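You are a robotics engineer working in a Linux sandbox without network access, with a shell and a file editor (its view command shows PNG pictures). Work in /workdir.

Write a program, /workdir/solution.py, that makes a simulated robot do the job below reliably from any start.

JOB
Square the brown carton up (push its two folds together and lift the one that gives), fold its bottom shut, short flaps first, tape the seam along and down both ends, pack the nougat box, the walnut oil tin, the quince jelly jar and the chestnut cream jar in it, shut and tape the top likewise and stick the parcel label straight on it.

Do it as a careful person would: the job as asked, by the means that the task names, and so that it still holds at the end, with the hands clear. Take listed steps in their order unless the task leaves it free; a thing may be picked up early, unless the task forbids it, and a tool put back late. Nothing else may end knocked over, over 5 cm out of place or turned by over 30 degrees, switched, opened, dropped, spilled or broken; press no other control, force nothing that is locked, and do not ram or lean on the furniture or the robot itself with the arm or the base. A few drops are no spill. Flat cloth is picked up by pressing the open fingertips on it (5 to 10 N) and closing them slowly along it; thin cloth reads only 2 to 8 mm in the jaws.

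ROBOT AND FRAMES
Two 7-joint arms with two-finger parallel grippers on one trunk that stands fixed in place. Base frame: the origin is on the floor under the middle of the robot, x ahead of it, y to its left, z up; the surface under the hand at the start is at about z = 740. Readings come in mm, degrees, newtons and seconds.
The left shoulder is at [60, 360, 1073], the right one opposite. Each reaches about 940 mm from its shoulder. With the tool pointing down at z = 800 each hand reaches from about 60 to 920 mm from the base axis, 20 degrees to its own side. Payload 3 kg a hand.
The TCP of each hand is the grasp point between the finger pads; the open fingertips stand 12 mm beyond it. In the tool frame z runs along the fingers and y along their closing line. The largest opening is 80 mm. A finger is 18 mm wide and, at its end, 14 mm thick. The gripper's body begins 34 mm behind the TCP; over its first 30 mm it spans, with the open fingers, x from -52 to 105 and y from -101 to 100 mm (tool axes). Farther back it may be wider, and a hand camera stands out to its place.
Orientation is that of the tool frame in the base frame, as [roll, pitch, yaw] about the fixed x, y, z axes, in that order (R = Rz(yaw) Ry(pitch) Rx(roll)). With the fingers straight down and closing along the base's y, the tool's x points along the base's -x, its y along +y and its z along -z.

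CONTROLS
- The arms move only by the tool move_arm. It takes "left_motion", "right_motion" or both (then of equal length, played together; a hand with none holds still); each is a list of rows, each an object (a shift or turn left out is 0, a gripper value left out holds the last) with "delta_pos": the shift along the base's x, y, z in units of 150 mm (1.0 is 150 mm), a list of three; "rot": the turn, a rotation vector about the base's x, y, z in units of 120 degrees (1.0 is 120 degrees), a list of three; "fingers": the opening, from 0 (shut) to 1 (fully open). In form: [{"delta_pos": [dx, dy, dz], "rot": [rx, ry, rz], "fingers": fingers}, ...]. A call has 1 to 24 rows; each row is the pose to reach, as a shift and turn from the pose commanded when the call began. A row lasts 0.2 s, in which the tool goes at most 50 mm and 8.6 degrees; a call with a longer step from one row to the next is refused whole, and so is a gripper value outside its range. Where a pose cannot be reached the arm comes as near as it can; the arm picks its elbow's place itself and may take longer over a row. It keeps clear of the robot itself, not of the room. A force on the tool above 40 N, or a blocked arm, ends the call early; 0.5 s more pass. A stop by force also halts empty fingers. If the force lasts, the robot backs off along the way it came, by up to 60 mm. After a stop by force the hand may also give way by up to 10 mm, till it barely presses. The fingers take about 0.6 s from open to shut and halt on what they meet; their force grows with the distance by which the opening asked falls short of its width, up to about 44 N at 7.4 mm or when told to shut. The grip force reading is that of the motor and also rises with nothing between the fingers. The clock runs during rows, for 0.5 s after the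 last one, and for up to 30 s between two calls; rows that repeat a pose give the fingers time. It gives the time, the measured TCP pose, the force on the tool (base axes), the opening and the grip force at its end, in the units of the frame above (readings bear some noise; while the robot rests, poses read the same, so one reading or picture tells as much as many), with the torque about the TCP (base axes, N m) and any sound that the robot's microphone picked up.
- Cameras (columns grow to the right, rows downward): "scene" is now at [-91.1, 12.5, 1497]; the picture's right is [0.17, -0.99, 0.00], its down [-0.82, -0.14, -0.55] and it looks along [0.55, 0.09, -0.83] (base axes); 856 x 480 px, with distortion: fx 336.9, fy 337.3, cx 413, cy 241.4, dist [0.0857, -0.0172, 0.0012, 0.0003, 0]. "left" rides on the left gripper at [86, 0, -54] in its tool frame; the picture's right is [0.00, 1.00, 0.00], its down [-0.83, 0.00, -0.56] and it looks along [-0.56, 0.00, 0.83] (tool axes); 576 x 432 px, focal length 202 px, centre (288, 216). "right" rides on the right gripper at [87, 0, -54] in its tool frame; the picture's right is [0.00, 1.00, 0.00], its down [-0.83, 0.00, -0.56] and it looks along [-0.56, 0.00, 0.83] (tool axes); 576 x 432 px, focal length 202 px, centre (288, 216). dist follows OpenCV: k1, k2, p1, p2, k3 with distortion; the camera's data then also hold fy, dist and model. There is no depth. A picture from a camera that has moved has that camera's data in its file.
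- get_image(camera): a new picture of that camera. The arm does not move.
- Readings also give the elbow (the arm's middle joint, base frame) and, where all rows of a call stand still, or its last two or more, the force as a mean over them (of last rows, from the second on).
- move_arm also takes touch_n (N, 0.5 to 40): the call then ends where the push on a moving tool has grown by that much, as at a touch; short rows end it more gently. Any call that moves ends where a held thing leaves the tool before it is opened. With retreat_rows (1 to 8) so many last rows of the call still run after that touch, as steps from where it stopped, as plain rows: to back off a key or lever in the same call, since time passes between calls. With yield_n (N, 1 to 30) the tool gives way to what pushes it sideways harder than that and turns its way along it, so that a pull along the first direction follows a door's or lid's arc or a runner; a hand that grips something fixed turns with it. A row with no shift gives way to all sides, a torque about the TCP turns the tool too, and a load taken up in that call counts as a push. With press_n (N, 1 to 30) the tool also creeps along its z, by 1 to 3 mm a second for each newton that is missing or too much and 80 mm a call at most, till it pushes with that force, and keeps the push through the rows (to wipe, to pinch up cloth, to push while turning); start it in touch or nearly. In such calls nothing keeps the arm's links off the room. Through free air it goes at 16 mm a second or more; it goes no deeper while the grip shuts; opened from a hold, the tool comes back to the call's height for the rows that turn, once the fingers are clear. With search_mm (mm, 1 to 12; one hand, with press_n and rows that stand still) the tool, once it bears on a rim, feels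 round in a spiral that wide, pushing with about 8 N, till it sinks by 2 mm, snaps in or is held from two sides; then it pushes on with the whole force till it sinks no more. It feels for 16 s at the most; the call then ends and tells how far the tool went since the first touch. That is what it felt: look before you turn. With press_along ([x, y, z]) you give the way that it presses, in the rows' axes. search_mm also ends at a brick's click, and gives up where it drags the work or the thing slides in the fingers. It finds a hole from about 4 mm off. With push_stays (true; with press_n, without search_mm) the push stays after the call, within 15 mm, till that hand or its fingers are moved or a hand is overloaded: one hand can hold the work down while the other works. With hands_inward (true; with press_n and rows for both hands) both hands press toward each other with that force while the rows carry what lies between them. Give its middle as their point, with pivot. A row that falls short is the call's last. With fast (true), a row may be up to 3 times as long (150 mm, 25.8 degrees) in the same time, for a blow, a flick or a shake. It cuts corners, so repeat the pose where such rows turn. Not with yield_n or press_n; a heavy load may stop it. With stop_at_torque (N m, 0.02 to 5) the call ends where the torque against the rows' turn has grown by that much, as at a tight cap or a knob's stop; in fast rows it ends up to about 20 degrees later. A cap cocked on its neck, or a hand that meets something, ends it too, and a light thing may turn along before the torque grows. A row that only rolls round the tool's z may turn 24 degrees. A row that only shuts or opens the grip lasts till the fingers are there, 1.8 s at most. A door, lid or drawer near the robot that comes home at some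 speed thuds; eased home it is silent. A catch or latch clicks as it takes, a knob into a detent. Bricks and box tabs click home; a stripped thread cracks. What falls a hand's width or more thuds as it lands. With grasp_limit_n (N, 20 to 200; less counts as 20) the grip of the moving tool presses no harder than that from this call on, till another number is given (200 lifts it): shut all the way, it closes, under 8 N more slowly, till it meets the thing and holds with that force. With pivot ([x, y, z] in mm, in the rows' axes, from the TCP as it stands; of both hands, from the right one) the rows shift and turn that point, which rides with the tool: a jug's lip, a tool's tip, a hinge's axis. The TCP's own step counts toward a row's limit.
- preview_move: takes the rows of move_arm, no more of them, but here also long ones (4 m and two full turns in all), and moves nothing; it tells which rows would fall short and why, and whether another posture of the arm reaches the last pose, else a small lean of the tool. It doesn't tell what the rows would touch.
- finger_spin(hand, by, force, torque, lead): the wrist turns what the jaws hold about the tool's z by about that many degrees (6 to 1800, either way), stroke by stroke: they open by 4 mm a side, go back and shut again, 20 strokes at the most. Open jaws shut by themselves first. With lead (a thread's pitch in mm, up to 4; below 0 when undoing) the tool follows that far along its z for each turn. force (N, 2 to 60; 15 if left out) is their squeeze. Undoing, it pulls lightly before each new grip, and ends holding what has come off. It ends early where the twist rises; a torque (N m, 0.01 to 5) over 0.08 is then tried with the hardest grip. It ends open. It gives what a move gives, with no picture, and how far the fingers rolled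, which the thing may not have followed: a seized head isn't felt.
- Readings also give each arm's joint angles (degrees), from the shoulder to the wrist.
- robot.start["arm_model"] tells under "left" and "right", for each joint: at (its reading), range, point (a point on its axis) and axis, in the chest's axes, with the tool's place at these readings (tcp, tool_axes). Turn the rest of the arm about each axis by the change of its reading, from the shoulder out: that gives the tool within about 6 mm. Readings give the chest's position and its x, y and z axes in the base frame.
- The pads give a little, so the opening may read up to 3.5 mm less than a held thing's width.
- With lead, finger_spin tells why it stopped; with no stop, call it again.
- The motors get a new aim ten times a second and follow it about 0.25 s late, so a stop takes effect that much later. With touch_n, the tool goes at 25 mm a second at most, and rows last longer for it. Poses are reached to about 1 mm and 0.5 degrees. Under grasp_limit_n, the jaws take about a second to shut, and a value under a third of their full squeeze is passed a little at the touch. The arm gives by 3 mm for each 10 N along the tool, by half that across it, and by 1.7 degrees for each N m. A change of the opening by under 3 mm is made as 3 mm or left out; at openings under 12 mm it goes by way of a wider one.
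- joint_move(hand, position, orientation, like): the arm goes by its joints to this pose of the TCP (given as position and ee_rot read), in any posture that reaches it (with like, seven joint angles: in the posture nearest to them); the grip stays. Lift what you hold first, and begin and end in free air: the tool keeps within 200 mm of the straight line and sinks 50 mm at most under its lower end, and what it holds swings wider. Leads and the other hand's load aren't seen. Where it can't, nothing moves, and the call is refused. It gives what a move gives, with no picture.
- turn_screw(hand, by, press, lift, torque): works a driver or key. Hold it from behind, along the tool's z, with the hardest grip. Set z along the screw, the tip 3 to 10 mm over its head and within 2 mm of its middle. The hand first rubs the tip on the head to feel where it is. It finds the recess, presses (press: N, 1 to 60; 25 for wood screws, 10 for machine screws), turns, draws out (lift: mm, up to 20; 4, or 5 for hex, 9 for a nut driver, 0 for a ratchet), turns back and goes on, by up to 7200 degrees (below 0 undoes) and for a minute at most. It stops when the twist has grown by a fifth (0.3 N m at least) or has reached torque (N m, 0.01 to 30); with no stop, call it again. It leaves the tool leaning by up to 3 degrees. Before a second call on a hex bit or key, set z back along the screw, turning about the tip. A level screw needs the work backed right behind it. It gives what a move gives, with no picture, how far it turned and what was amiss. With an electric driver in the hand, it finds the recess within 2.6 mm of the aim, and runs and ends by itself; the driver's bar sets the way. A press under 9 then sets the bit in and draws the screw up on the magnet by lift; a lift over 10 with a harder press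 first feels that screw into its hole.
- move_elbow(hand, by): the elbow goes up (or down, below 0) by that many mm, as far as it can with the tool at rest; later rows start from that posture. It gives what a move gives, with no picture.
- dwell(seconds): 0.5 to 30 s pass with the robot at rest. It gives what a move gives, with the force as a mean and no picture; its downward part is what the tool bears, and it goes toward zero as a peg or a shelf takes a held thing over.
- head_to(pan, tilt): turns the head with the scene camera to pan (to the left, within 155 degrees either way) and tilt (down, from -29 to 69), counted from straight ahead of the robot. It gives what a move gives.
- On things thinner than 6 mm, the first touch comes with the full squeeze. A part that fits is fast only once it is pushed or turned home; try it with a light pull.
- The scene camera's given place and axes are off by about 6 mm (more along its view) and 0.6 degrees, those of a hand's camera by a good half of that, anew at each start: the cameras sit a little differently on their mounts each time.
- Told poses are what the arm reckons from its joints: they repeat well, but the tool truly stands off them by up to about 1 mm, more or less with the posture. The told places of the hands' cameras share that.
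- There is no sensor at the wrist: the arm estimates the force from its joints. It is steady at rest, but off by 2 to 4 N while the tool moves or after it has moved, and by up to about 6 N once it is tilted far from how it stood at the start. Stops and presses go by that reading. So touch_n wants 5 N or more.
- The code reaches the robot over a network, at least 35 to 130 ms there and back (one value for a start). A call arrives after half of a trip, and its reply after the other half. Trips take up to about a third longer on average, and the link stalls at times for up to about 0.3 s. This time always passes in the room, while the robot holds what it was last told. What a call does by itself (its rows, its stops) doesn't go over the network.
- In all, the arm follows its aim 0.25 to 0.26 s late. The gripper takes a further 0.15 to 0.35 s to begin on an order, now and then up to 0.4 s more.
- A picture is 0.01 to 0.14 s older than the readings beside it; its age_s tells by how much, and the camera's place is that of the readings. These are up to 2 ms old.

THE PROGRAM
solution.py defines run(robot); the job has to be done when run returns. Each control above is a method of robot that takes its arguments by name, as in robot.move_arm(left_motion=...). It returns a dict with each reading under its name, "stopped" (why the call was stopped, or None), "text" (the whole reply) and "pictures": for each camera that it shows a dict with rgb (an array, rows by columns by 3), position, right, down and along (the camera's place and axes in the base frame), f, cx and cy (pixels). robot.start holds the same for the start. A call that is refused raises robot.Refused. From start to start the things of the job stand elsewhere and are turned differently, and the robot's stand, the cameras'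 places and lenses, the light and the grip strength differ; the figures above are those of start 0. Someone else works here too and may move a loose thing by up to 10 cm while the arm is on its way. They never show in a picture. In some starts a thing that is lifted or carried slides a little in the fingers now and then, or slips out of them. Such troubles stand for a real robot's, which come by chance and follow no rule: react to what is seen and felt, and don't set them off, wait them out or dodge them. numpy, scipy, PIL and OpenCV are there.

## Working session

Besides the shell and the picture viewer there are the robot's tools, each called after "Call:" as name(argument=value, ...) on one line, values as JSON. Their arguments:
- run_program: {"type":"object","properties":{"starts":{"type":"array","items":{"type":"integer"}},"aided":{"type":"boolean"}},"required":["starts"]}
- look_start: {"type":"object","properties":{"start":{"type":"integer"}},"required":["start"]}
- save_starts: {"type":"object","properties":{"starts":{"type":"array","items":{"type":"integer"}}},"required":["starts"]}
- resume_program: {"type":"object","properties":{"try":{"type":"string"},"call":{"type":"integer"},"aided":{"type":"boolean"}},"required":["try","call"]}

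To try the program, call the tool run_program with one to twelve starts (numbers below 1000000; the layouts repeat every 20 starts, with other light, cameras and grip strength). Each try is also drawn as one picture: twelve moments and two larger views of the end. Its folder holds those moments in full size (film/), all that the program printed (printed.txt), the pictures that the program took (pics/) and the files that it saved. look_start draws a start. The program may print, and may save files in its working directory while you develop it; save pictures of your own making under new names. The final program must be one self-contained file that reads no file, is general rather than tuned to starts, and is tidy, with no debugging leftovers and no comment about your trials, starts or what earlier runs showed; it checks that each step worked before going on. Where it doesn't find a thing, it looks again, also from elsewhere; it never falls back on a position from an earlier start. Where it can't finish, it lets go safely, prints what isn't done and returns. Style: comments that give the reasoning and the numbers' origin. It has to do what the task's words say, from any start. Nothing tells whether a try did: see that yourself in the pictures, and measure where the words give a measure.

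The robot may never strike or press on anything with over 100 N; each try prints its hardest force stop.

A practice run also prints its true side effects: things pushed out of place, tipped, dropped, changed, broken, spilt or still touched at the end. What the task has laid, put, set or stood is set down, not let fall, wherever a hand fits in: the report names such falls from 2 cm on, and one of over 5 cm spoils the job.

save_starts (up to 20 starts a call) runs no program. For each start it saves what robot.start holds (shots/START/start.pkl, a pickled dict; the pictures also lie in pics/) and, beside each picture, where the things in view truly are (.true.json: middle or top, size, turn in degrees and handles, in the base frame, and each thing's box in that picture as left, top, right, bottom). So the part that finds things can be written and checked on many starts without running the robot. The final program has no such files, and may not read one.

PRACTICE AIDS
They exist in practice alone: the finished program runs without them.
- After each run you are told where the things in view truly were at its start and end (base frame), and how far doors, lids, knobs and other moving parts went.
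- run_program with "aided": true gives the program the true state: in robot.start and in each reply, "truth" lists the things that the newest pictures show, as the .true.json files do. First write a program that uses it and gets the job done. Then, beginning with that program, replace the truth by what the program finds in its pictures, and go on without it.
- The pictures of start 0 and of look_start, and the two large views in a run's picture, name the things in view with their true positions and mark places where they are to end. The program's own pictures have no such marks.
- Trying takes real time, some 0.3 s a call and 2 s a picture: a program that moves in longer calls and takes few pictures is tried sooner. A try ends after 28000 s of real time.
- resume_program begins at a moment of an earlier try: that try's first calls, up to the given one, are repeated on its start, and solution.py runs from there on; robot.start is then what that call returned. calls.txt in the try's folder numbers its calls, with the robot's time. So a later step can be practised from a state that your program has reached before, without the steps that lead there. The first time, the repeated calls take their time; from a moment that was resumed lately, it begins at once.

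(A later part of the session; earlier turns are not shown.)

```bash
cd /workdir; sed -n 421,800p src/d_job.py
```

```text
        lean, up = np.interp(angle, [30, 60, 85], [0, 27, 42]), np.interp(angle, [60, 85], [0, 30])
        fold = level(carton.wall('front')[0] - carton.u * HALF_LONG)
        return place(fold + carton.u * (push + up * cosd(angle)) + Z * (1 + 18 * sind(lean) + up * sind(angle)),
                     leaning(-carton.u, -carton.u, lean), EDGE)

    def prise(self, carton):
        """Pushes the folds together and lifts the right one along its arc, which leaves the carton ajar."""
        rig, u = self.rig, carton.u
        self.expected = [carton.but(skew=19, foot=carton.foot - u * 4)]
        hinge = carton.wall('front')[0] + u * HALF_LONG

        def poses(angles, push=None):
            ways = {'left': [], 'right': []}
            for a in angles:                                # 11 mm too far is 30 N, which starts the right fold
                k = push or np.interp(a, [6, 10, 14, 20, 30, 45], [11 + self.attempt / 2, 8, 5, 3, 1, 0])
                fold = hinge + 150 * (u * cosd(a) + Z * sind(a)) + CARD * (u * sind(a) - Z * cosd(a))
                ways['left'].append(self.left_stop(carton, min(a, 52), k))
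                ways['right'].append(place(fold - u * k, leaning(u, u, -3), (-9, 0, np.interp(a, [2, 6], [8.5, 6]))))
            return ways

        beside, arc = poses([2], -15), poses([2, 6, 10, 14, 20, 30, 40, 50, 58])
        rig.prepare(fingers=0, **{hand: beside[hand] + arc[hand] for hand in HANDS})
        rig.move(**{hand: shifted(beside[hand][0], Z * 40) for hand in HANDS})
        rig.move(step=12, **beside)
        rig.move(step=3, **poses([2]))
        note('  pushed', rig.force('left').round(), rig.force('right').round())
        rig.move(step=4, swing=3, **arc)
        tr(rig, 'top')
        rig.move(step=6, swing=3, **poses([50, 40, 30, 20, 12], -1))     # eased back, or it would jump
        rig.move(step=15, left=shifted(rig.aim['left'], Z * 30 - u * 10), right=shifted(rig.aim['right'], Z * 30 + u * 20))

    def crank(self, carton):
        """Takes the raised fold between the open fingers and swings it well past upright, as it springs back."""
        rig, u = self.rig, carton.u
        front = carton.wall('front')[0]
        self.expected = [carton.but(skew=a, foot=front + u * HALF_SHORT * cosd(a)) for a in (77, 45, 13)]

        def notch(a, gap=None):
            """One finger lies outside the fold, the other so far above the upper wall (below 0 it presses)."""
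            gap = np.interp(a, [72, 88, 100, 130], [1, -5.5, -5, -2.5]) if gap is None else gap
            lean = np.interp(a, [10, 30, 110, 150], [20, 25, 25, 10])
            out, up = 150 * cosd(a), 150 * sind(a)
            z = up + CARD + gap - 45 * sind(lean)
            corners = [(out + CARD * sind(a), up - CARD * cosd(a)), (out, up + CARD)]
            touches = [x - (height - z) * sind(lean) / cosd(lean) for x, height in corners if height > z]
            if a > 30 and z < corners[0][1]:
                touches.append(out + ((z - up) * cosd(a) + CARD) / sind(a))
            R = leaning(-carton.v, u, lean)
            return place(front + u * (HALF_LONG + max(touches)) + Z * z, R, (0, 22.5 * np.sign(R[:, 1] @ u), 12))

        first = max(10, min(carton.skew - 3, 60))
        rise, over = np.r_[first, np.arange(first + 3, 92, 4), 92], [notch(a) for a in np.linspace(94, 131, 15)]
        right, left = [notch(a) for a in rise], [self.left_stop(carton, max(a, 60), -1 - 2.5 * (a > 70)) for a in rise]
        start = shifted(right[0], u * 4)
        rig.prepare(fingers=0, right=[start] + right + over, left=left[:1] + left + left[-1:] * 15)
        rig.grip('right', 45)
        rig.move(left=shifted(left[0], Z * 40 - u * 12), right=shifted(start, Z * 50))
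        rig.move(left=shifted(left[0], -u * 12), right=start, step=6)
        rig.move(left=left[0], step=4)
        rig.move(left=left, right=right, step=4, swing=3)
        tr(rig, 'at 92')
        rig.slide('left', -u * 10, step=1.5)                # past upright the right finger alone pins the carton down
        tr(rig, 'free')
        rig.slide('left', Z * 60 - u * 15)
        rig.rise('left')
        rig.move(right=over, step=4)
        tr(rig, 'at 131')
        rig.move(right=[notch(a, -3.5) for a in np.linspace(129, 80, 22)], step=5)
        rig.move(right=[notch(80, 4)] + [notch(a, 4) for a in range(78, 65, -2)], step=1.5)
        rig.slide('right', u * 20 + Z * 80, step=8)

    # -------------------------------------------------------------------------------------------------- folding

    def fold(self):
        """Shuts the upper flaps, short ones first. Left alone, they spring back to about 55 and 40 degrees."""
        def long_ones_in(c):
            return min(c.flap('front'), c.flap('back')) > 25

        self.achieve('fold the short flaps', lambda c: long_ones_in(c) or min(c.flap('left'), c.flap('right')) > 42,
                     self.fold_short)
        self.achieve('fold the long flaps', long_ones_in, self.fold_long)

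    def fold_short(self, carton):
        """The fingertips press on a flap's free edge and take it along its arc, past level."""
        rig, R = self.rig, leaning(-carton.v, carton.v, 20)
        self.expected = [carton.but(skew=90, flaps=np.where([0, 1, 0, 1], 56, carton.flaps))]
        arcs = [[place(carton.on_flap(side, a, 76) - 3 * carton.wall(side)[2], R, EDGE)
                 for a in np.linspace(carton.flap(side), 110, 23)] for side in ('right', 'left') if carton.flap(side) < 48]
        high = carton.middle[2] + 210
        rig.park('left')
        rig.prepare(fingers=0, right=sum(arcs, []))
        for arc in arcs:
            rig.move(right=[at_height(arc[0], high), shifted(arc[0], Z * 20)])
            rig.move(right=shifted(arc[0], Z * 6), step=5)
            down = (rig.feel('right', -Z, 5, 13) or 9) - 6
            note('  edge', down)
            arc = [shifted(pose, -Z * down * max(0, 1 - k / 8)) for k, pose in enumerate(arc)]
            rig.move(right=arc[1:], step=4)
            rig.move(right=arc[:9:-1] + [at_height(arc[10], high)], step=12)
            tr(rig, 'short')

    def fold_long(self, carton):
        """The open right hand holds both short flaps down till the front flap covers them; then the back one."""
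        rig, u, v = self.rig, carton.u, carton.v
        self.expected = [carton.but(flaps=[42, 86, 42, 86])]
        R = leaning(-v, v, 20)
        rolled = turn(v, -14) @ R                           # one short flap after the other, so that they don't meet

        def on_left_flap(angle):
            return place(carton.on_flap('left', angle, 76, 0) + Z * CARD * sind(angle) + v * 2 - u * 9, rolled,
                         (-9, 54 * np.sign(rolled[:, 1] @ -u), 12))

        def sweep(side, end, aside):
            """Fingers that lean out over a corner wedge the flap's edge inward, then press it down."""
            out = carton.wall(side)[2]
            R = leaning(unit(out + u * end), unit(out + u * end), 33)
            spot = tip(R, 0, -out - 2 * Z)
            way = [place(carton.on_flap(side, a, 74) + u * end * 88, R, spot * (0, 1, 1))
                   for a in np.linspace(min(carton.flap(side), 30) - 5, 45, 8)]
            way += [place(carton.on_flap(side, a, np.interp(a, [55, 90], [67, 60])) + u * end * 88, R, spot)
                    for a in (55, 65, 75, 85, 90)]
            return [shifted(way[0], u * end * aside + Z * 60), shifted(way[0], Z * 20 + out * 10)] + way + [
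                shifted(way[-1], -Z * 2)]

        hold = [on_left_flap(a) for a in (54, 62, 70)] + [place(carton.middle + v * 2 + Z * 50.5, R, EDGE)]
        front, back = sweep('front', -1, 200), sweep('back', 1, 50)
        rig.park('left')
        rig.prepare(fingers=80, right=hold)
        rig.move(right=shifted(hold[0], Z * 25))
        rig.move(right=hold, step=5, swing=3)
        tr(rig, 'held')
        rig.prepare(fingers=0, left=front[:11])
        rig.move(left=front[:2])
        rig.move(left=front[2:11], step=5)
        rig.slide('right', Z * 100 + v * 30, step=15)
        rig.move(left=front[11:], step=4)
        rig.slide('right', u * 150 + Z * 50)
        rig.prepare(fingers=0, right=back)
        rig.move(right=back[:2])
        rig.move(right=back[2:], step=5)
        tr(rig, 'shut')
        rig.move(left=front[:8:-1], right=back[:8:-1], step=8)
        rig.move(left=[shifted(front[9], Z * 40), front[0]], right=[shifted(back[9], Z * 40), back[0]])

    # --------------------------------------------------------------------------------------------------- taping

    def shift(self, carton, foot, yaw):
        """One stroke that turns the standing carton between the open hands towards a yaw.

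        Before and after, they push it towards a place, across the walls that they touch. The left hand is at ease
        on walls that face between 70 and 160 degrees, so a half turn takes three strokes.
        """
        rig, wanted = self.rig, yaw - carton.yaw
        facing = [(wrap(carton.yaw + 90 * k), half) for k, half in enumerate((113.5, 78.5) * 2)]
        by, normal, half = max(((np.clip(a + wanted, 70, 160) - a, a, half) for a, half in facing if 62 < a < 168),
                               key=lambda stroke: stroke[0] * np.sign(wanted))
        normals = np.array([heading(normal), heading(normal + by)])
        before, after = normals * np.linalg.solve(normals @ normals.T + 0.02 * np.eye(2),
                                                  normals @ (foot - carton.foot))[:, None]
        turns = round((carton.yaw + by + 60) / 180)         # the walls are named anew as the back comes to the front
        self.expected = [carton.but(foot=carton.foot + before + after, yaw=carton.yaw + by - 180 * turns,
                                    flaps=np.roll(carton.flaps, 2 * turns))]
        note('  stroke', carton.foot, carton.yaw, by, normal)

        def stroke(start, camera):
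            def at(share, gap, moved):
                out = heading(start + by * share)
                R = leaning(out * camera, out, 10)
                return place(carton.top - Z * 32 + moved + out * (half + gap), R, tip(R, 0, -out))

            return ([at(0, 20, Z * 80), at(0, 20, 0), at(0, -1.5, 0)] + [at(s, -1.5, before) for s in np.linspace(0, 1, 7)]
                    + [at(1, gap, before + after + Z * up) for gap, up in ((-1.5, 0), (14, 0), (14, 80))])

        # Once the top is shut, the right hand's camera may also stand in over it.
        options = [{'left': stroke(normal, 1), 'right': stroke(normal + 180, camera)}
                   for camera in ((-1, 1) if carton.shut_above else (1,))]
        ways, = self.best((ways,) for ways in options if rig.room(ways['right'], hand_points(80)) > 3)
        rig.prepare(fingers=80, **ways)
        for first, last, step in ((0, 1, 45), (1, 2, 12), (2, 3, 4), (3, 4, 10), (4, 7, 10), (7, 10, 10), (10, 11, 10), (11, 13, 20)):
            rig.move(step=step, swing=4, **{hand: poses[first:last] for hand, poses in ways.items()})
            tr(rig, 'shift %d' % last)

    @staticmethod
    def roller_at(carton, grip, out, up, tilt=35):
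        """The hand that holds the roller so far right of the seam's middle and above it, the gun tilted back."""
        axes = turn(carton.v, tilt) @ np.column_stack([-Z, carton.u, -carton.v])
        return compose(place(carton.top + carton.u * out + Z * up, axes, ROLLER), grip)

    def taping_ways(self, carton, stand):
        """Ways from a grip on the gun to the carton's end, as low as things allow, and on along the strip."""
        pick, load = on_gun(stand, WORK_GRIP), load_points(KINDS[GUN].body, WORK_GRIP)
        strip = [self.roller_at(carton, WORK_GRIP, *spot) for spot in (
            (190, 0), (150, -TAB), (126, -TAB), (126, 12), (110, 12, 15), (-25, 12, 15), (-5, 112, 25), (180, 70), (190, 0))]
        for lift in (40, 120, 250) * int(self.rig.room(strip, load, GUN) > 0):
            for lead in swings(shifted(pick, Z * lift), strip[0]):
                if self.rig.room(lead, load, GUN, [carton.block(), TABLE_TOP]) > 5:
                    yield 'right', 60, [pick] + lead + strip[1:] + lead[1::-1] + [pick]

    def tape(self):
        """Two strips that overlap in the middle; each runs up an end wall and along the seam."""
        # The right arm, so near its own shoulder, needs the seam turned a little to the left.
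        also = [self.gun_home] if self.carton.shut_below else []
        x = self.carton.foot[0]
        foot = self.free_place(vec(x, np.interp(x, [380, 460], [-100, -170])), CIRCLE, FOOTING * 0.9, also=also)
        foot = self.carton.foot if foot is None else foot
        self.rig.park('left')
        _, yaw, self.gun_stand, _ = self.best(
            ('right', yaw, stand, way) for stand in chain([self.gun_stand], self.gun_stands()) for yaw in (-60, -50, -70, -40)
            for _, _, way in self.taping_ways(self.carton.but(foot=(x, foot[1]), yaw=yaw), stand))
        note('tape at', foot, yaw, self.gun_stand)
        if not self.gun_at(self.gun_stand, 50):
            self.move_gun([self.gun_stand])

        def go_on(carton):
            eyes, top, u, v = self.eyes, carton.top, carton.u, carton.v
            if strips and not eyes.taped(eyes.views, top - u * 45, top - u * 105, v):
                return self.shift(carton, foot, yaw - 180)
            if abs(carton.yaw - yaw) > 6:
                return self.shift(carton, foot, yaw)
            self.lay_strip(carton)
            edge = top + u * (HALF_LONG + CARD)
            near, far = eyes.glance('right', edge + u * 60 + Z * 95, u), eyes.overview(carton.foot)
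            beside = near + [view for view in far if view.name == 'right']            # only these see the end wall
            if eyes.taped(near + far, top, edge - u * 8, v) and eyes.taped(beside, edge - Z * 8, edge - Z * 42, v):
                strips.append(carton)
                self.carton = carton.but(shut_above=True)

        strips = []
        self.achieve('tape the seam', lambda c: len(strips) == 2, go_on, tries=11)

    def hold_shut(self, carton):
        """The open left hand presses both long flaps down at the left end, one after the other."""
        rig, u, v = self.rig, carton.u, carton.v
        R, spot = leaning(u, -u, 25), carton.top - u * 80
        rolled = turn(u, 14) @ R
        way = [place(spot + v * (78 - 76 * sind(a) + CARD * cosd(a)) + Z * (76 * cosd(a) + up), rolled,
                     (-9, 40 * np.sign(rolled[:, 1] @ v), 12)) for a, up in ((28, 21), (28, -16), (46, -12))]
        way += [place(spot + Z * 25, R, EDGE), place(spot, R, EDGE)]
        rig.prepare(fingers=80, left=way)
        rig.move(left=way[0])
        rig.move(left=way[1:], step=5, swing=3)
        rig.slide('left', -Z * 7, step=2)                   # the arm gives: this is about 12 N
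        tr(rig, 'hold')

    def lay_strip(self, carton):
        rig, u = self.rig, carton.u
        if GUN in self.eyes.lost:
            raise Cramped('the tape gun is not at hand')
        self.expected = [carton.but(shut_above=True)]
        rig.park('right')
        self.hold_shut(carton)
        with self.gun_mishaps():
            way = self.take(GUN, lambda gun: self.best(self.taping_ways(carton, (gun.foot, gun.yaw))))[2]
            lying = self.eyes.gun_in_hand(WORK_GRIP)
            rig.move(right=way[1], step=8)
            rig.move(right=way[2:4], step=20, swing=6)
            grip = slipped(WORK_GRIP, self.eyes.gun_in_hand(WORK_GRIP) - lying)
            self.pick = compose(compose(way[0], inverse(WORK_GRIP)), grip)
            gun_truth(rig, grip)

            def at(*spot):
                return self.roller_at(carton, grip, *spot)

            # Tape is laid wherever the roller presses with 4 N or more, so both faces are found by touch.
            rig.move(right=at(150, -TAB), step=20)
            rig.move(right=at(132, -TAB), step=5)
            wall = 132 - (rig.feel('right', -u, 5, 17) or 13) - 1
            note('  wall', wall)
            rig.move(right=at(wall, -4), step=4)
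            rig.move(right=[at(132, -2), at(130, 20), at(108, 20, 15)], step=6)
            top = 20 - (rig.feel('right', -Z, 6, 17) or 13)
            note('  top', top)
            rig.move(right=at(-25, top, 15), step=5)
            gun_truth(rig, grip)
            rig.move(right=at(-5, 112, 25), step=15)        # the tape parts as the gun is lifted
            rig.move(right=way[-5:-1], step=20, swing=6)
            self.set_gun_down(self.pick)
            self.pick = None
            rig.slide('left', Z * 25, step=8)
            rig.rise('left')

    # --------------------------------------------------------------------------------------------- turning over

    def turn_over(self):
        def go_on(carton):
            if not carton.lying and (abs(carton.yaw + 90) > 8 or abs(carton.foot[1] - self.station[1]) > 15):
                self.shift(carton, self.station, -90)
            else:
                self.roll(carton)

        self.choose_station()
        self.achieve('turn the carton over', lambda c: c.shut_below and not c.lying, go_on, tries=7)

    @staticmethod
    def rolling_way(carton, after, hand, ahead):
        """A finger's back presses on an end wall; at 48 degrees the hand's body clears the carton.

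        It presses off the middle, to keep the hand off the table. The carton that is still open leans to the right,
        so it is taken near the top, and higher on the right: the squeeze then holds it square.
        """
        u, side = carton.u, 1 if hand == 'right' else -1
        leans = carton.lying and not carton.shut_below
        up = 42 if leans else 25 * carton.lying
        contact = Z * (up + 3 * side * leans) - carton.v * 34
        square = carton.but(skew=90, foot=carton.foot + u * up * cosd(carton.skew) * leans)
        sag = Z * (HALF_SHORT + up) * (1 - sind(carton.skew)) * leans
        was, will = square.middle[2] - TABLE, after.middle[2] - TABLE + 2 * carton.lying

        def at(angle, squeeze, lift):
            R = turn(u, ahead - angle) @ leaning(-carton.v, u * side, 48)
            middle = square.foot + (after.foot - square.foot) * angle / 90 + Z * (
                was * cosd(angle) + will * sind(angle) + lift)
            return place(middle + turn(u, -angle) @ contact + u * side * (113.5 - squeeze), R, tip(R, 80, -u * side))

        return ([shifted(at(0, gap, 0), -sag) for gap in (-25, -3)] + [at(0, 5, 0)]
                + [at(a, 5, 5) for a in range(0, 91, 10)] + [at(90, 5, 0), at(90, -20, 0)])

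    def roll(self, carton):
        """Squeezes the end walls between both hands and rolls the top away by a quarter turn, on to the station."""
        rig = self.rig
        after = carton.but(foot=self.station, lying=not carton.lying, shut_below=carton.shut_below or not carton.lying,
                           shut_above=False, flaps=[0] * 4)
        self.expected = [after]
        ways = {}
        for hand, aheads in (('left', (45, 35, 25, 55)), ('right', (30, 20, 40, 50))):
            options = [(hand, ahead, self.rolling_way(carton, after, hand, ahead)) for ahead in aheads]
            ways[hand] = self.best((option for option in options if rig.room(option[2], hand_points(80)) > 3), 6)[2]
        rig.prepare(fingers=80, **ways)
        for first, last, step in ((0, 1, 45), (1, 2, 8), (2, 4, 2), (4, 13, 12), (13, 14, 3), (14, 15, 6)):
            rig.move(step=step, swing=5, **{hand: poses[first:last] for hand, poses in ways.items()})
            tr(rig, 'roll %d' % last)

    # -------------------------------------------------------------------------------------------------- packing

    def set_long_flaps(self, low, high, outward):
        """Brings the long flaps between two angles. They spring back by 20 degrees, or by half of a wide bend."""
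        def wrong(carton):
            return [side for side in ('back', 'front') if not low < carton.flap(side) < high]

        def plan(carton, sides, hand, lean):
            """The other hand's hold on a short flap, and this hand's ways along the long ones."""
            end, ways = carton.u * (1 if hand == 'right' else -1), []
            for side in sides:
                out, angle = carton.wall(side)[2], carton.flap(side)
                R = turn(carton.u, 12 * (side == 'back')) @ leaning(end, end, 15)         # away from the leaflet
                if angle >= high:                           # the fingertips push on its inner face
                    way = [place(carton.on_flap(side, a, 58, 0) + end * 50 + Z * 2, R, tip(R, 0, out - Z))
                           for a in np.linspace(angle + 16, outward, 12)]
                else:                                       # the fingers' back pushes on its free edge
                    way = [place(carton.on_flap(side, a) + end * 50 - Z * 14, R, tip(R, 0, -out - Z))
                           for a in np.linspace(angle, 8, 8)]
                    way.insert(0, shifted(way[0], out * 14))
                ways.append([at_height(way[0], 955)] + way)                      # just over the flaps
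            hinge, R = carton.middle - end * 111.7 + Z * 47, leaning(-carton.v, -carton.v, lean)
            tilt = turn(np.cross(end, Z), 15 + 4 * self.attempt)          # outward, to keep the wrists apart
            hold = [(hinge + Z * 66, R), (hinge + tilt @ Z * 66, tilt @ R)]
            whole = [shifted(ways[0][0], end * 170)] * 2 + sum(ways, [])
            return hand, hold, ways, {hand: whole, HANDS[hand == 'left']: hold + hold[1:] * (len(whole) - 2)}

        def bend(carton):
            rig = self.rig
            rig.park(*HANDS)
            plans = [plan(carton, wrong(carton)[:count], hand, lean) for count in range(len(wrong(carton)), 0, -1)
                     for hand, lean in (('right', 20), ('left', 0), ('right', 0), ('left', -15))]
            hand, hold, ways, both = self.best((p for p in plans if rig.room(p[-1][p[0]], hand_points(0)) > 3), 9)
            holder, aside = HANDS[hand == 'left'], both[hand][0]
            bent = np.isin(SIDES, wrong(carton)[:len(ways)])
            self.expected = [carton.but(flaps=np.where(bent, outward / 2 + 1, carton.flaps))]
            rig.prepare(fingers=0, **both)
            rig.grip(holder, 30)
            rig.move(**{holder: shifted(hold[0], Z * 40)})
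            rig.move(step=10, **{holder: hold[0]})
            rig.grip(holder, 0)
            rig.move(swing=3, **{holder: hold[1]})
            rig.slide(holder, -Z * 4, step=2)               # pressed down, the carton stays in place
            rig.move(**{hand: aside})
            for way in ways:
                rig.move(**{hand: way[0]})
                rig.move(step=15, **{hand: way[1]})
                rig.move(step=8, **{hand: way[2:]})
```

```bash
cd /workdir; sed -n '801,$p' src/d_job.py
```

```text
                tr(rig, 'bent')
                rig.move(step=15, **{hand: way[-2::-1]})
            rig.move(**{hand: aside})
            rig.move(step=2, swing=3, **{holder: hold[::-1]})
            rig.grip(holder, 30)

        self.achieve('bend the long flaps', lambda c: not wrong(c), bend, tries=5)

    def pack(self):
        self.set_long_flaps(-90, -35, outward=-100)         # spread, so that the hand's body gets down to the rim
        for name in GOODS:
            self.achieve(f'pack the {name}', lambda c: name in self.packed, lambda c: self.stow(c, name), tries=6)
        self.set_long_flaps(-32, 1, outward=-30)            # long flaps that lean in would jam the short ones

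    def stowing_ways(self, name, thing):
        """Ways (hand, opening, poses) from a grip on a good to its place; it enters nearer the carton's middle."""
        carton, packing = self.carton, PACKING[name]
        axes = turn(Z, carton.yaw)
        camera = axes @ packing.camera
        for far_round, hand, (opening, grip) in product((0, 1), HANDS, self.grips(name, thing, packing, camera)[:6]):
            end = (carton.foot + axes @ packing.slot + camera * packing.offset + Z * (grip[0][2] - TABLE),
                   leaning(camera, -camera, packing.lean))
            entry = shifted(end, -axes @ unit(level(packing.slot, 0)) * (2 if name == TIN else 7))
            way = swings(at_height(grip, 1000), at_height(entry, 1000))[far_round]
            if self.rig.room(way, hand_points(opening)) > 10:
                yield hand, opening, [grip] + way + [shifted(entry, Z * 110), shifted(entry, Z * 20), end]

    def stow(self, carton, name):
        """Packs a good; if it is hemmed in or too far off for that, it first comes nearer."""
        for good in GOODS:
            if good not in self.packed:
                self.eyes.find(good, self.eyes.views)
        self.rig.park(*HANDS)
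        try:
            self.carry(name, lambda thing: self.best(self.stowing_ways(name, thing), least=4 * (self.attempt < 2)))
        except Cramped:
            return self.set_aside(name, carton.foot - carton.u * 280, carton.block().points(25))
        self.packed.add(name)
        del self.things[name]
        good_truth(self.rig, carton, name)

    # ------------------------------------------------------------------------------------------------ labelling

    def label(self):
        def labelled(carton):
            shape = {'paper': [box((-45, 45), (-30, 30), carton.top[2] - TABLE + vec(0, 0.5))]}
            foot, yaw, score = search(self.eyes.views, shape, carton.foot, 90, carton.yaw + np.arange(-30, 31, 3))
            note('  label', turn(Z, -carton.yaw) @ (foot - carton.foot), yaw - carton.yaw, round(score, 2))
            return score > 0.4

        self.achieve('stick the label on', labelled, self.stick_label)

    @staticmethod
    def label_way(carton, feeder, middle, camera, askew):
        """The left hand's way from the label's end to where it lies. It may come askew in the label's plane."""
        def held(point, forward, slope):
            R = frame(forward * cosd(slope) - Z * sind(slope), np.cross(forward, Z) * camera) @ turn(Y, askew * camera)
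            return place(point, R)

        into, u = heading(feeder.yaw + 90), carton.u
        end = feeder.foot + into * (LABEL_END + 16 - abs(askew) / 15) + Z * (LABEL_HEIGHT + 6)
        draw = [held(end + into * along + Z * up, into, 35) for along, up in ((-50, 10), (0, 0), (-90, 36), (-90, 150))]
        spots = (-13, 120), (-13, 66), (-13, 52), (-17, 46), (-21, 40), (-48, 40), (-68, 45), (-130, 80), (-130, 160)
        return draw + [held(middle + u * (along - abs(askew) / 4) + Z * up, u, 48) for along, up in spots]

    def stick_label(self, carton):
        """The left hand draws the label off the feeder and lays it along a long flap; the right one presses it."""
        rig, eyes, u = self.rig, self.eyes, carton.u

        def dab(along):
            rig.move(right=place(middle + u * along + Z * 20, leaning(u, u, 25), (9, 0, 12)))
            rig.slide('right', -Z * 16, step=6)
            rig.feel('right', -Z, 8, 12)

        rig.park('right')
        views = eyes.glance('left', level(self.things[FEEDER].foot - X * 70, 940), -X) or eyes.views
        feeder = eyes.find(FEEDER, views)
        if search(views, {'paper': KINDS[FEEDER].shape['paper']}, feeder.foot, 10, [feeder.yaw])[2] < 0.3:
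            raise Trouble('the label is not on its feeder')
        middles = [carton.top + carton.v * side for side in (-37, 37)]    # of a long flap, as the leaflet shows it
        options = [('left', middle, self.label_way(carton, feeder, middle, camera, askew))
                   for askew, camera, middle in product((0, -25, -38, 25), (1, -1), middles)]
        _, middle, way = self.best((o for o in options if rig.room(o[2], hand_points(50), FEEDER) > 3), 8)
        note('  option', [o[2] is way for o in options].index(True))
        rig.prepare(fingers=50, but=FEEDER, left=way)
        rig.move(left=way[0])
        rig.move(left=way[1], step=8)
        rig.grip('left', 0)
        label_truth(rig, 'pinched')
        rig.move(left=way[2], step=5)
        label_truth(rig, 'drawn')
        rig.move(left=way[3:5], step=20, swing=5)
        rig.move(left=way[5], step=12)
        rig.move(left=way[6:9], step=4)
        label_truth(rig, 'laid')
        start = place(middle + u * 150 + Z * 100, leaning(u, u, 25))
        rig.prepare(fingers=14, right=[start, shifted(start, -u * 112 - Z * 100)])
        rig.move(right=start)
        dab(38)                                             # now that it sticks there, it peels off the lower finger
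        rig.grip('left', 16)
        rig.move(left=way[9:11], step=4)
        rig.move(left=way[11:], step=15)
        rig.park('left')
        for along in (12, -14, -38):
            rig.slide('right', Z * 20, step=10)
            dab(along)
        rig.slide('right', Z * 40, step=10)
        label_truth(rig, 'dabbed')

    def tidy_up(self):
        """Lets go of everything, returns the gun to where it lay, and clears the hands."""
        self.back_off()
        try:
            if self.gun_home:
                self.move_gun([(self.gun_home.foot, self.gun_home.yaw)])
        except Trouble as trouble:
            print(f'Not done: put the tape gun back ({trouble}).')
        self.back_off()

    def steps(self):
        return [('find everything and make room', self.survey), ('square the carton up', self.square_up),
                ('fold the bottom', self.fold), ('tape the bottom', self.tape), ('turn the carton over', self.turn_over),
                ('pack the goods', self.pack), ('fold the top', self.fold), ('tape the top', self.tape),
                ('stick the label on', self.label)]
```

```bash
cd /workdir; cat dev/aid.py; cat dev/rs; cat dev/final; ls dev; ls runs | tail -15
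```

```text
# ---- development aids
import re, pickle, time, traceback, warnings, base64
warnings.filterwarnings('ignore')
np.set_printoptions(precision=1,suppress=True,linewidth=200)
LOG=open('log.txt','w'); KNOWN={}; DATA=[]; RESUME=None; ROBOT=[None]
def note(*a):
    print(*a,file=LOG); LOG.flush()
def truth(rep):
    t=rep.get('truth') or []
    if isinstance(t,dict): t=t['things']
    return {x['name']:x for x in t}
def true_carton(like):
    """the true carton in the stance of like"""
    g=lambda n:vec(*KNOWN['brown carton'+n]['centre'])
    l,r,f,k=g(' left wall'),g(' right wall'),g(''),g(' back wall'); mid=(l+r+f+k)/4
    u=heading(KNOWN['brown carton']['yaw']); u=u if u@like.u>0 else -u
    c=like.but(foot=mid,yaw=like.yaw+wrap(bearing(u)-like.yaw)); skew=KNOWN['brown carton left wall']['now']
    flaps=[]
    for side in SIDES:
        m,_,out,_,h=c.but(skew=skew).wall(side); p=m+c.axes[:,2]*(h+20)
        n=min((n for n in KNOWN if n.endswith(' flap')),key=lambda n:np.linalg.norm(vec(*KNOWN[n]['centre'])-p))
        flaps.append(KNOWN[n]['now'])
    return c.but(skew=skew,flaps=flaps)
def versus(eyes,name,got):
    try:
        if name=='carton':
            t=true_carton(got); return 'ERR',(got.foot-t.foot)[:2],round(got.yaw-t.yaw,1),round(got.skew-t.skew,1),got.flaps-t.flaps
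        t=KNOWN[{'tape gun':'red tape gun'}.get(name,name)]; p=vec(*t['centre'][:2])
        if name==FEEDER: p=p-heading(t['yaw']+90)[:2]*12.4
        return 'ERR',got[:2]-p,0 if 'jar' in name else round(wrap(got[2]-t['yaw'],180),1)
    except KeyError: return ()
class Counted:
    def __init__(s,r,n=0): s.r=r; s.n=n; s.start=r.start; s.Refused=r.Refused; KNOWN.update(truth(r.start))
    def __getattr__(s,k):
        def f(**kw):
            out=getattr(s.r,k)(**kw); s.n+=1; s.last=out; T=truth(out)
            for n,t in T.items():
                if n in KNOWN and 'carton' not in n and np.linalg.norm(vec(*t['centre'])-KNOWN[n]['centre'])>12 and abs(t['centre'][2]-KNOWN[n]['centre'][2])<2 and t['foot_top_z'][0]<742: note('  MOVED #%d'%s.n,n,KNOWN[n]['centre'],t['centre'])
            KNOWN.update(T)
            for l in out['text'].split('\n'):
                if l.startswith('heard') and not re.fullmatch(r'heard:( rip,?)+',l): note('  #%d'%s.n,l[:80])
            if out.get('stopped'): note('  #%d STOP'%s.n,out['stopped'][:150])
            return out
        return f
_view=Eyes.view
def _saving(self,name):
    v=_view(self,name); p=self.rig.robot.last['pictures'][name]
    DATA.append(dict(n=self.rig.robot.n,name=name,told=v.told,error=v.error.copy(),tone=self.table_tones[name],clear=np.packbits(v.clear>0.5),truth=pickle.dumps(KNOWN),pic={k:x for k,x in p.items() if k!='rgb'}))
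    with open('views.pkl','ab') as f: pickle.dump(DATA[-1],f)
    return v
Eyes.view=_saving
def tr(rig,tag=''):
    f=KNOWN.get('brown carton'); fl=' / '.join(' '.join('%s%.0f'%(s[0],KNOWN.get('brown carton %s %s flap'%(s,end),{'now':0})['now']) for s in SIDES) for end in('bottom','top')) if f else ''
    note('   ',tag,'#%d'%rig.robot.n,f and (KNOWN['brown carton left wall']['now'],f['centre'],f['yaw'],f['tilt']),fl,'L',rig.force('left').round(),'R',rig.force('right').round())

def gun_truth(rig,grip):
    g=KNOWN.get('red tape gun')
    if g:
        p,R=compose(rig.pose('right'),inverse(grip)); c,h=(R.T@(vec(*x)-p)-Z*29 for x in(g['centre'],g['handles'][0]))
        note('    gun in hand: centre err',c,'roller side err %.1f'%(c[2]+(c[2]-h[2])*141.5/93),rig.force('right').round())
def good_truth(rig,carton,name):
    g=KNOWN.get(name)
    if g: note('    packed',name,turn(Z,-carton.yaw)@(vec(*g['centre'])-carton.foot),g['yaw'],g['tilt'],g['foot_top_z'])
def label_truth(rig,tag):
    l=KNOWN.get('parcel label')
    if l: note('    label',tag,l['centre'],l['yaw'],l['tilt'],l['foot_top_z'],rig.force('left').round())
def save_job(job,k):
    e=job.eyes; B=lambda b:b and dict(b.__dict__)
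    pickle.dump(dict(n=job.rig.robot.n,k=k,start={a:b for a,b in job.rig.robot.first.items() if a not in('pictures','truth')},things={n:B(b) for n,b in job.things.items()},
        table=B(e.table),errors=e.errors,tones=e.table_tones,mounts=e.mounts,home=B(job.gun_home),stand=job.gun_stand,station=job.station,packed=job.packed,known=KNOWN,
        carton={n:getattr(job.carton,n) for n in('foot','yaw','lying','shut_below','shut_above','skew','flaps')}),open('ck_%d.pkl'%k,'wb'))
def boot(robot):
    r=Counted(robot); r.first=robot.start
    if not RESUME: return Job(r),0
    S=pickle.loads(base64.b64decode(RESUME)); r.n=S['n']; r.first=S['start']; KNOWN.update(S['known'])
    def B(d):
        b=Block.__new__(Block); b.stance=0; b.__dict__.update(d); return b
    r.start={**S['start'],**r.dwell(seconds=.5)}; r.start['arm_model']=S['start']['arm_model']
    r.start['pictures']={h:dict(position=X,right=X,down=Y,along=Z) for h in HANDS}
    job=Job(r); e=job.eyes; job.things.update({n:B(d) for n,d in S['things'].items()})
    e.table,e.errors,e.table_tones,e.mounts=B(S['table']),S['errors'],S['tones'],S['mounts']
    job.gun_home,job.station,job.packed,job.carton=B(S['home']),S['station'],S['packed'],Carton(**S['carton'])
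    job.gun_stand=S.get('stand') or (job.things[GUN].foot,job.things[GUN].yaw); job.things['oddments']=Block((250,-535,60),(110,170,120)).put(e.table.foot,0)
    if CALL:
        r.get_image(camera='scene')
        r.n=CALL+1; job.carton=true_carton(job.carton.but(**STANCE))
    for n in FIX: t=KNOWN[n]; job.things[n]=KINDS[n].body.put(t['centre'],t['yaw'])
    job.carton=e.carton(job.carton)
    return job,S['k']
UNTIL=99; CALL=0; STANCE={}; FIX=[]
def run(robot):
    t0=time.time(); job=None
    try:
        job,first=boot(robot)
        for k,(what,step) in enumerate(job.steps()):
            if k<first: continue
            if k>=UNTIL: return
            note('==',k,what,'#%d'%job.rig.robot.n,'%.0fs'%(time.time()-t0)); step(); save_job(job,k+1)
        job.tidy_up(); note('DONE #%d'%job.rig.robot.n,'%.0fs'%(time.time()-t0),job.rig.reply.get('t'))
    except Trouble as e: note('GAVE UP',e)
    except Exception: note(traceback.format_exc()[-900:])
def gun_note(rig,tag):
    g=KNOWN.get('red tape gun')
    if g: note('    gun',tag,'#%d'%rig.robot.n,g['centre'],g['yaw'],g['tilt'],g['foot_top_z'],rig.aim['right'][0],rig.force('right').round(),rig.width('right'))
#!/usr/bin/env python3
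# rs [TRYDIR STEP] [until=K] : builds the development solution.py, optionally resuming from a checkpoint
import sys,glob,pickle,base64,os
os.chdir('/workdir')
s=''.join(open(f).read() for f in sorted(glob.glob('src/[a-d]_*.py'))+['dev/aid.py'])
a=[x for x in sys.argv[1:] if '=' not in x]
for x in sys.argv[1:]:
    if '=' in x: s+='\n%s=%s\n'%(x.split("=")[0].upper(),x.split("=",1)[1])
if a:
    d=sorted(glob.glob('runs/%s*'%a[0]))[0]; raw=open(f'{d}/ck_{a[1]}.pkl','rb').read()
    s+='\nRESUME=%r\n'%base64.b64encode(raw); print(os.path.basename(d),'call',pickle.loads(raw)['n'])
open('solution.py','w').write(s); compile(s,'solution.py','exec')
#!/usr/bin/env python3
# builds the clean solution.py
import glob,re,os
os.chdir('/workdir')
s=''.join(open(f).read() for f in sorted(glob.glob('src/[a-e]_*.py')))
s=re.sub(r'(?m)^ *(note|tr|gun_truth|good_truth|label_truth|gun_note)\(.*\n','',s)
open('solution.py','w').write(s); compile(s,'solution.py','exec')
print(len(s.split('\n')),'lines; long:',[i+1 for i,l in enumerate(s.split('\n')) if len(l)>120])
V.py
aid.py
arm.py
bench_spot.py
dd
dry.py
e1.py
e10.py
e10b.py
e11.py
e12.py
e13.py
e14.py
e15.py
e16.py
e17.py
e18.py
e1b.py
e2.py
e3.py
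e4.py
e5.py
e6.py
e7.py
e8.py
e9.py
ed.py
f1.py
f2.py
f3.py
f4.py
f5.py
f6.py
f7.py
f8.py
filt.py
final
fitself.py
flaps.py
g0.py
geo.py
gunlog.py
h1.py
h2.py
h3.py
h4.py
h5.py
h6.py
h7.py
h8.py
k1.py
k2.py
kin.py
lay.py
layouts.pkl
lg
lg2
lib0.py
m.py
meet.py
mk
mklay.py
old_motion.py
old_stand_up.py
p1.py
p2.py
p3.py
p4.py
p5.py
p6.py
p7.py
p8.py
plot.py
q1.py
q2.py
rs
s1.py
show
sv.py
t_flip.py
t_grip.py
t_meet.py
vt.py
092_start27
093_start27
094_start27
095_start20
095_start21
095_start22
095_start23
095_start24
095_start25
095_start26
095_start30
095_start31
095_start32
095_start34
095_start35
```

```bash
cd /workdir; grep -n "ACT bend" -A32 runs/095_start25/log.txt | cut -c1-260 | head -70
```

```text
409:ACT bend the long flaps bend #550
410-  plan left (34, False, array([-31., -31.,   0., 140.,   0.,  71., -31.]))
411-  plan right (34, True, array([-39., -25.,   1., 135.,   0.,  69., -39.]))
412-  best 5 13
413-  plan right (26, True, array([ -18.,  -12.,  -14.,  125.,   18.,   66., -131.]))
414-  plan left (13, False, array([ 63.,  27.,  -3.,  76., -17.,  68.,  67.]))
415-    bent #566 (89.8, [403.0, -381.0, 792.0], 97.0, 90) f90 r90 b90 l90 / f1 r-17 b-94 l0 L [ 6. -2.  5.] R [ 2.  4. 22.]
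416-  plan left (34, True, array([ 53.,  -2.,  -1., 112.,  -0.,  70.,  52.]))
417-  plan right (34, True, array([-37., -18.,  -4., 129.,  -1.,  69., -41.]))
418-  carton [ 464.2 -369.7  -89.4   89.8    0.5    1.5  -47.4   -5.9] 0.78 0.87 ERR [1.7 0.3] -0.4 -0.0 [-0.2  1.2 -0.8 -2.9]
419-  check leaflet [ 715.7 -339.9  -93.4] 0.29 0.44 ERR [-1.3  0.1] -0.4
420-  check label feeder [565.8  27.3 -68.4] 0.63 0.97 ERR [ 0.3 -0. ] -0.4
421-  check tape gun [ 417.3 -868.3 -167. ] 0.78 0.93 ERR [-0.7  0.7] -0.0
422-  check nougat box [380.5  32.5 178.4] 0.84 0.97 ERR [ 0.5 -0.5] 0.4
423-  check walnut oil tin [289.  -81.9 181.8] 0.65 0.94 ERR [1.  0.1] 0.8
424-  check quince jelly jar [285.2  10.9   0.3] 0.8 0.69 ERR [ 1.2 -0.1] 0
425-  check chestnut cream jar [342.1 146.3  -0.4] 0.86 1.0 ERR [ 0.1 -1.7] 0
426-     #580 (89.8, [386.0, -371.0, 792.0], 91.0, 90) f90 r90 b90 l90 / f1 r-3 b-47 l0 L [3. 0. 2.] R [-0. -0.  2.]
427:ACT bend the long flaps bend #580
428-  plan left (34, False, array([-31., -31.,   0., 140.,   0.,  71., -31.]))
429-  plan right (34, True, array([-35., -25.,  -3., 135.,  -1.,  69., -37.]))
430-  best 2 23
431-  plan right (25, True, array([-29., -25.,  11., 135.,   5.,  70., -21.]))
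432-  plan left (23, False, array([ 48.,   5.,   5., 107.,  10.,  56., -41.]))
433-  #595 STOP stopped in row 21 (left hand): the force on the tool passed its limit at 45 N (the readings are from after the stop); the commanded pose is now the me
434-TROUBLE bend the long flaps stopped in row 21 (left hand): the force on the tool passed its limit at 45 N (the readings are from after the stop); the commanded pose is now the measured one
435-  plan left (34, False, array([-31., -31.,   0., 140.,   0.,  71., -31.]))
436-  plan right (34, True, array([-37., -25.,  -1., 135.,  -0.,  69., -38.]))
437-  plan right (34, True, array([-40., -17.,  -2., 129.,  -1.,  69., -42.]))
438-  plan left (34, False, array([ 48.,  -2.,   4., 112.,   0.,  70.,  52.]))
439-  carton [ 414.9 -392.7  -67.5   90.4   -1.3   -5.6  -47.2   32.7] 0.68 0.79 ERR [0.9 1.6] -0.5 0.6 [-0.6  1.3 -0.8  2.4]
440-  check leaflet [ 715.5 -339.5  -93.5] 0.31 0.48 ERR [-1.5  0.5] -0.5
441-  check label feeder [565.7  27.2 -68.5] 0.62 1.0 ERR [ 0.2 -0.1] -0.5
442-  check tape gun [ 417.2 -867.9 -167.4] 0.76 0.97 ERR [-0.8  1.1] -0.4
443-  check nougat box [380.4  32.4  -1.4] 0.85 0.97 ERR [ 0.4 -0.6] 0.6
444-  check walnut oil tin [288.7 -81.7 181.9] 0.65 0.91 ERR [0.7 0.3] 0.9
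445-  check quince jelly jar [284.9  11.1   0.3] 0.8 0.65 ERR [0.9 0.1] 0
446-  check chestnut cream jar [342.2 146.2   0.3] 0.86 1.0 ERR [ 0.2 -1.8] 0
447-     #611 (89.8, [343.0, -425.0, 793.0], 113.0, 90) f90 r90 b90 l90 / f-1 r30 b-46 l-7 L [3. 0. 3.] R [-1.  0.  2.]
448:ACT bend the long flaps bend #611
449-  plan left (34, False, array([-31., -31.,   0., 140.,   0.,  71., -31.]))
450-  plan right (34, True, array([-38., -25.,  -0., 135.,  -0.,  69., -38.]))
451-  best 2 21
452-  plan right (25, True, array([-27., -25.,   7., 135.,   3.,  70., -44.]))
453-  plan left (21, False, array([ 65.,   2.,   3., 112.,  -0.,  51.,   1.]))
454-  #627 STOP stopped in row 22 (left hand): the force on the tool passed its limit at 41 N (the readings are from after the stop); the commanded pose is now the me
455-TROUBLE bend the long flaps stopped in row 22 (left hand): the force on the tool passed its limit at 41 N (the readings are from after the stop); the commanded pose is now the measured one
456-  plan right (34, True, array([-38., -25.,   0., 135.,   0.,  69., -38.]))
457-GAVE UP left hand out of reach, approached as far as the arm can: row 1 (row 1: the arm would meet the other arm; short by 28.0 mm and 0.0 degrees)
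```

```bash
cd /workdir; sed -n '550,632p' runs/095_start25/calls.txt | cut -c1-200; ls runs/095_start25; ls runs/095_start25/* | head -30
```

```text
550 1038.8 s get_image
551 1044.8 s joint_move
552 1045.9 s move_arm
553 1051.5 s move_arm
554 1053.2 s move_arm
555 1056.6 s joint_move
556 1058.0 s move_arm
557 1059.2 s move_arm
558 1060.8 s move_arm
559 1062.2 s move_arm
560 1063.4 s move_arm
561 1065.0 s move_arm
562 1066.0 s move_arm
563 1067.4 s move_arm
564 1068.8 s move_arm
565 1070.0 s move_arm
566 1075.0 s move_arm
567 1078.4 s move_arm
568 1080.6 s move_arm
569 1083.4 s move_arm
570 1084.6 s move_arm
571 1086.5 s move_arm
572 1089.0 s move_arm
573 1090.9 s move_arm
574 1094.1 s move_arm
575 1095.2 s dwell
576 1095.3 s get_image
577 1096.4 s dwell
578 1096.5 s get_image
579 1097.6 s dwell
580 1097.7 s get_image
581 1103.3 s joint_move
582 1104.5 s move_arm
583 1108.0 s move_arm
584 1111.1 s joint_move
585 1112.3 s move_arm
586 1113.5 s move_arm
587 1115.1 s move_arm
588 1116.5 s move_arm
589 1117.7 s move_arm
590 1119.7 s move_arm
591 1120.7 s move_arm
592 1122.1 s move_arm
593 1123.5 s move_arm
594 1124.7 s move_arm
595 1129.4 s move_arm
596 1131.2 s move_arm
597 1132.8 s move_arm
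598 1134.8 s move_arm
599 1136.5 s move_arm
600 1138.5 s move_arm
601 1140.4 s move_arm
602 1143.8 s joint_move
603 1145.3 s move_arm
604 1146.4 s move_arm
605 1149.6 s joint_move
606 1150.7 s dwell
607 1150.8 s get_image
608 1152.0 s dwell
609 1152.0 s get_image
610 1153.2 s dwell
611 1153.2 s get_image
612 1158.8 s joint_move
613 1159.9 s move_arm
614 1162.6 s move_arm
615 1163.8 s move_arm
616 1167.3 s joint_move
617 1168.5 s move_arm
618 1169.9 s move_arm
619 1171.5 s move_arm
620 1172.9 s move_arm
621 1174.1 s move_arm
622 1176.3 s move_arm
623 1177.4 s move_arm
624 1178.8 s move_arm
625 1180.2 s move_arm
626 1181.4 s move_arm
627 1187.9 s move_arm
628 1189.9 s move_arm
629 1190.7 s move_arm
630 1192.8 s move_arm
631 1194.2 s move_arm
632 1195.2 s move_arm
calls.txt
ck_1.pkl
ck_2.pkl
ck_3.pkl
ck_4.pkl
ck_5.pkl
film.png
log.txt
printed.txt
solution.py
views.pkl
runs/095_start25/calls.txt
runs/095_start25/ck_1.pkl
runs/095_start25/ck_2.pkl
runs/095_start25/ck_3.pkl
runs/095_start25/ck_4.pkl
runs/095_start25/ck_5.pkl
runs/095_start25/film.png
runs/095_start25/log.txt
runs/095_start25/printed.txt
runs/095_start25/solution.py
runs/095_start25/views.pkl
```

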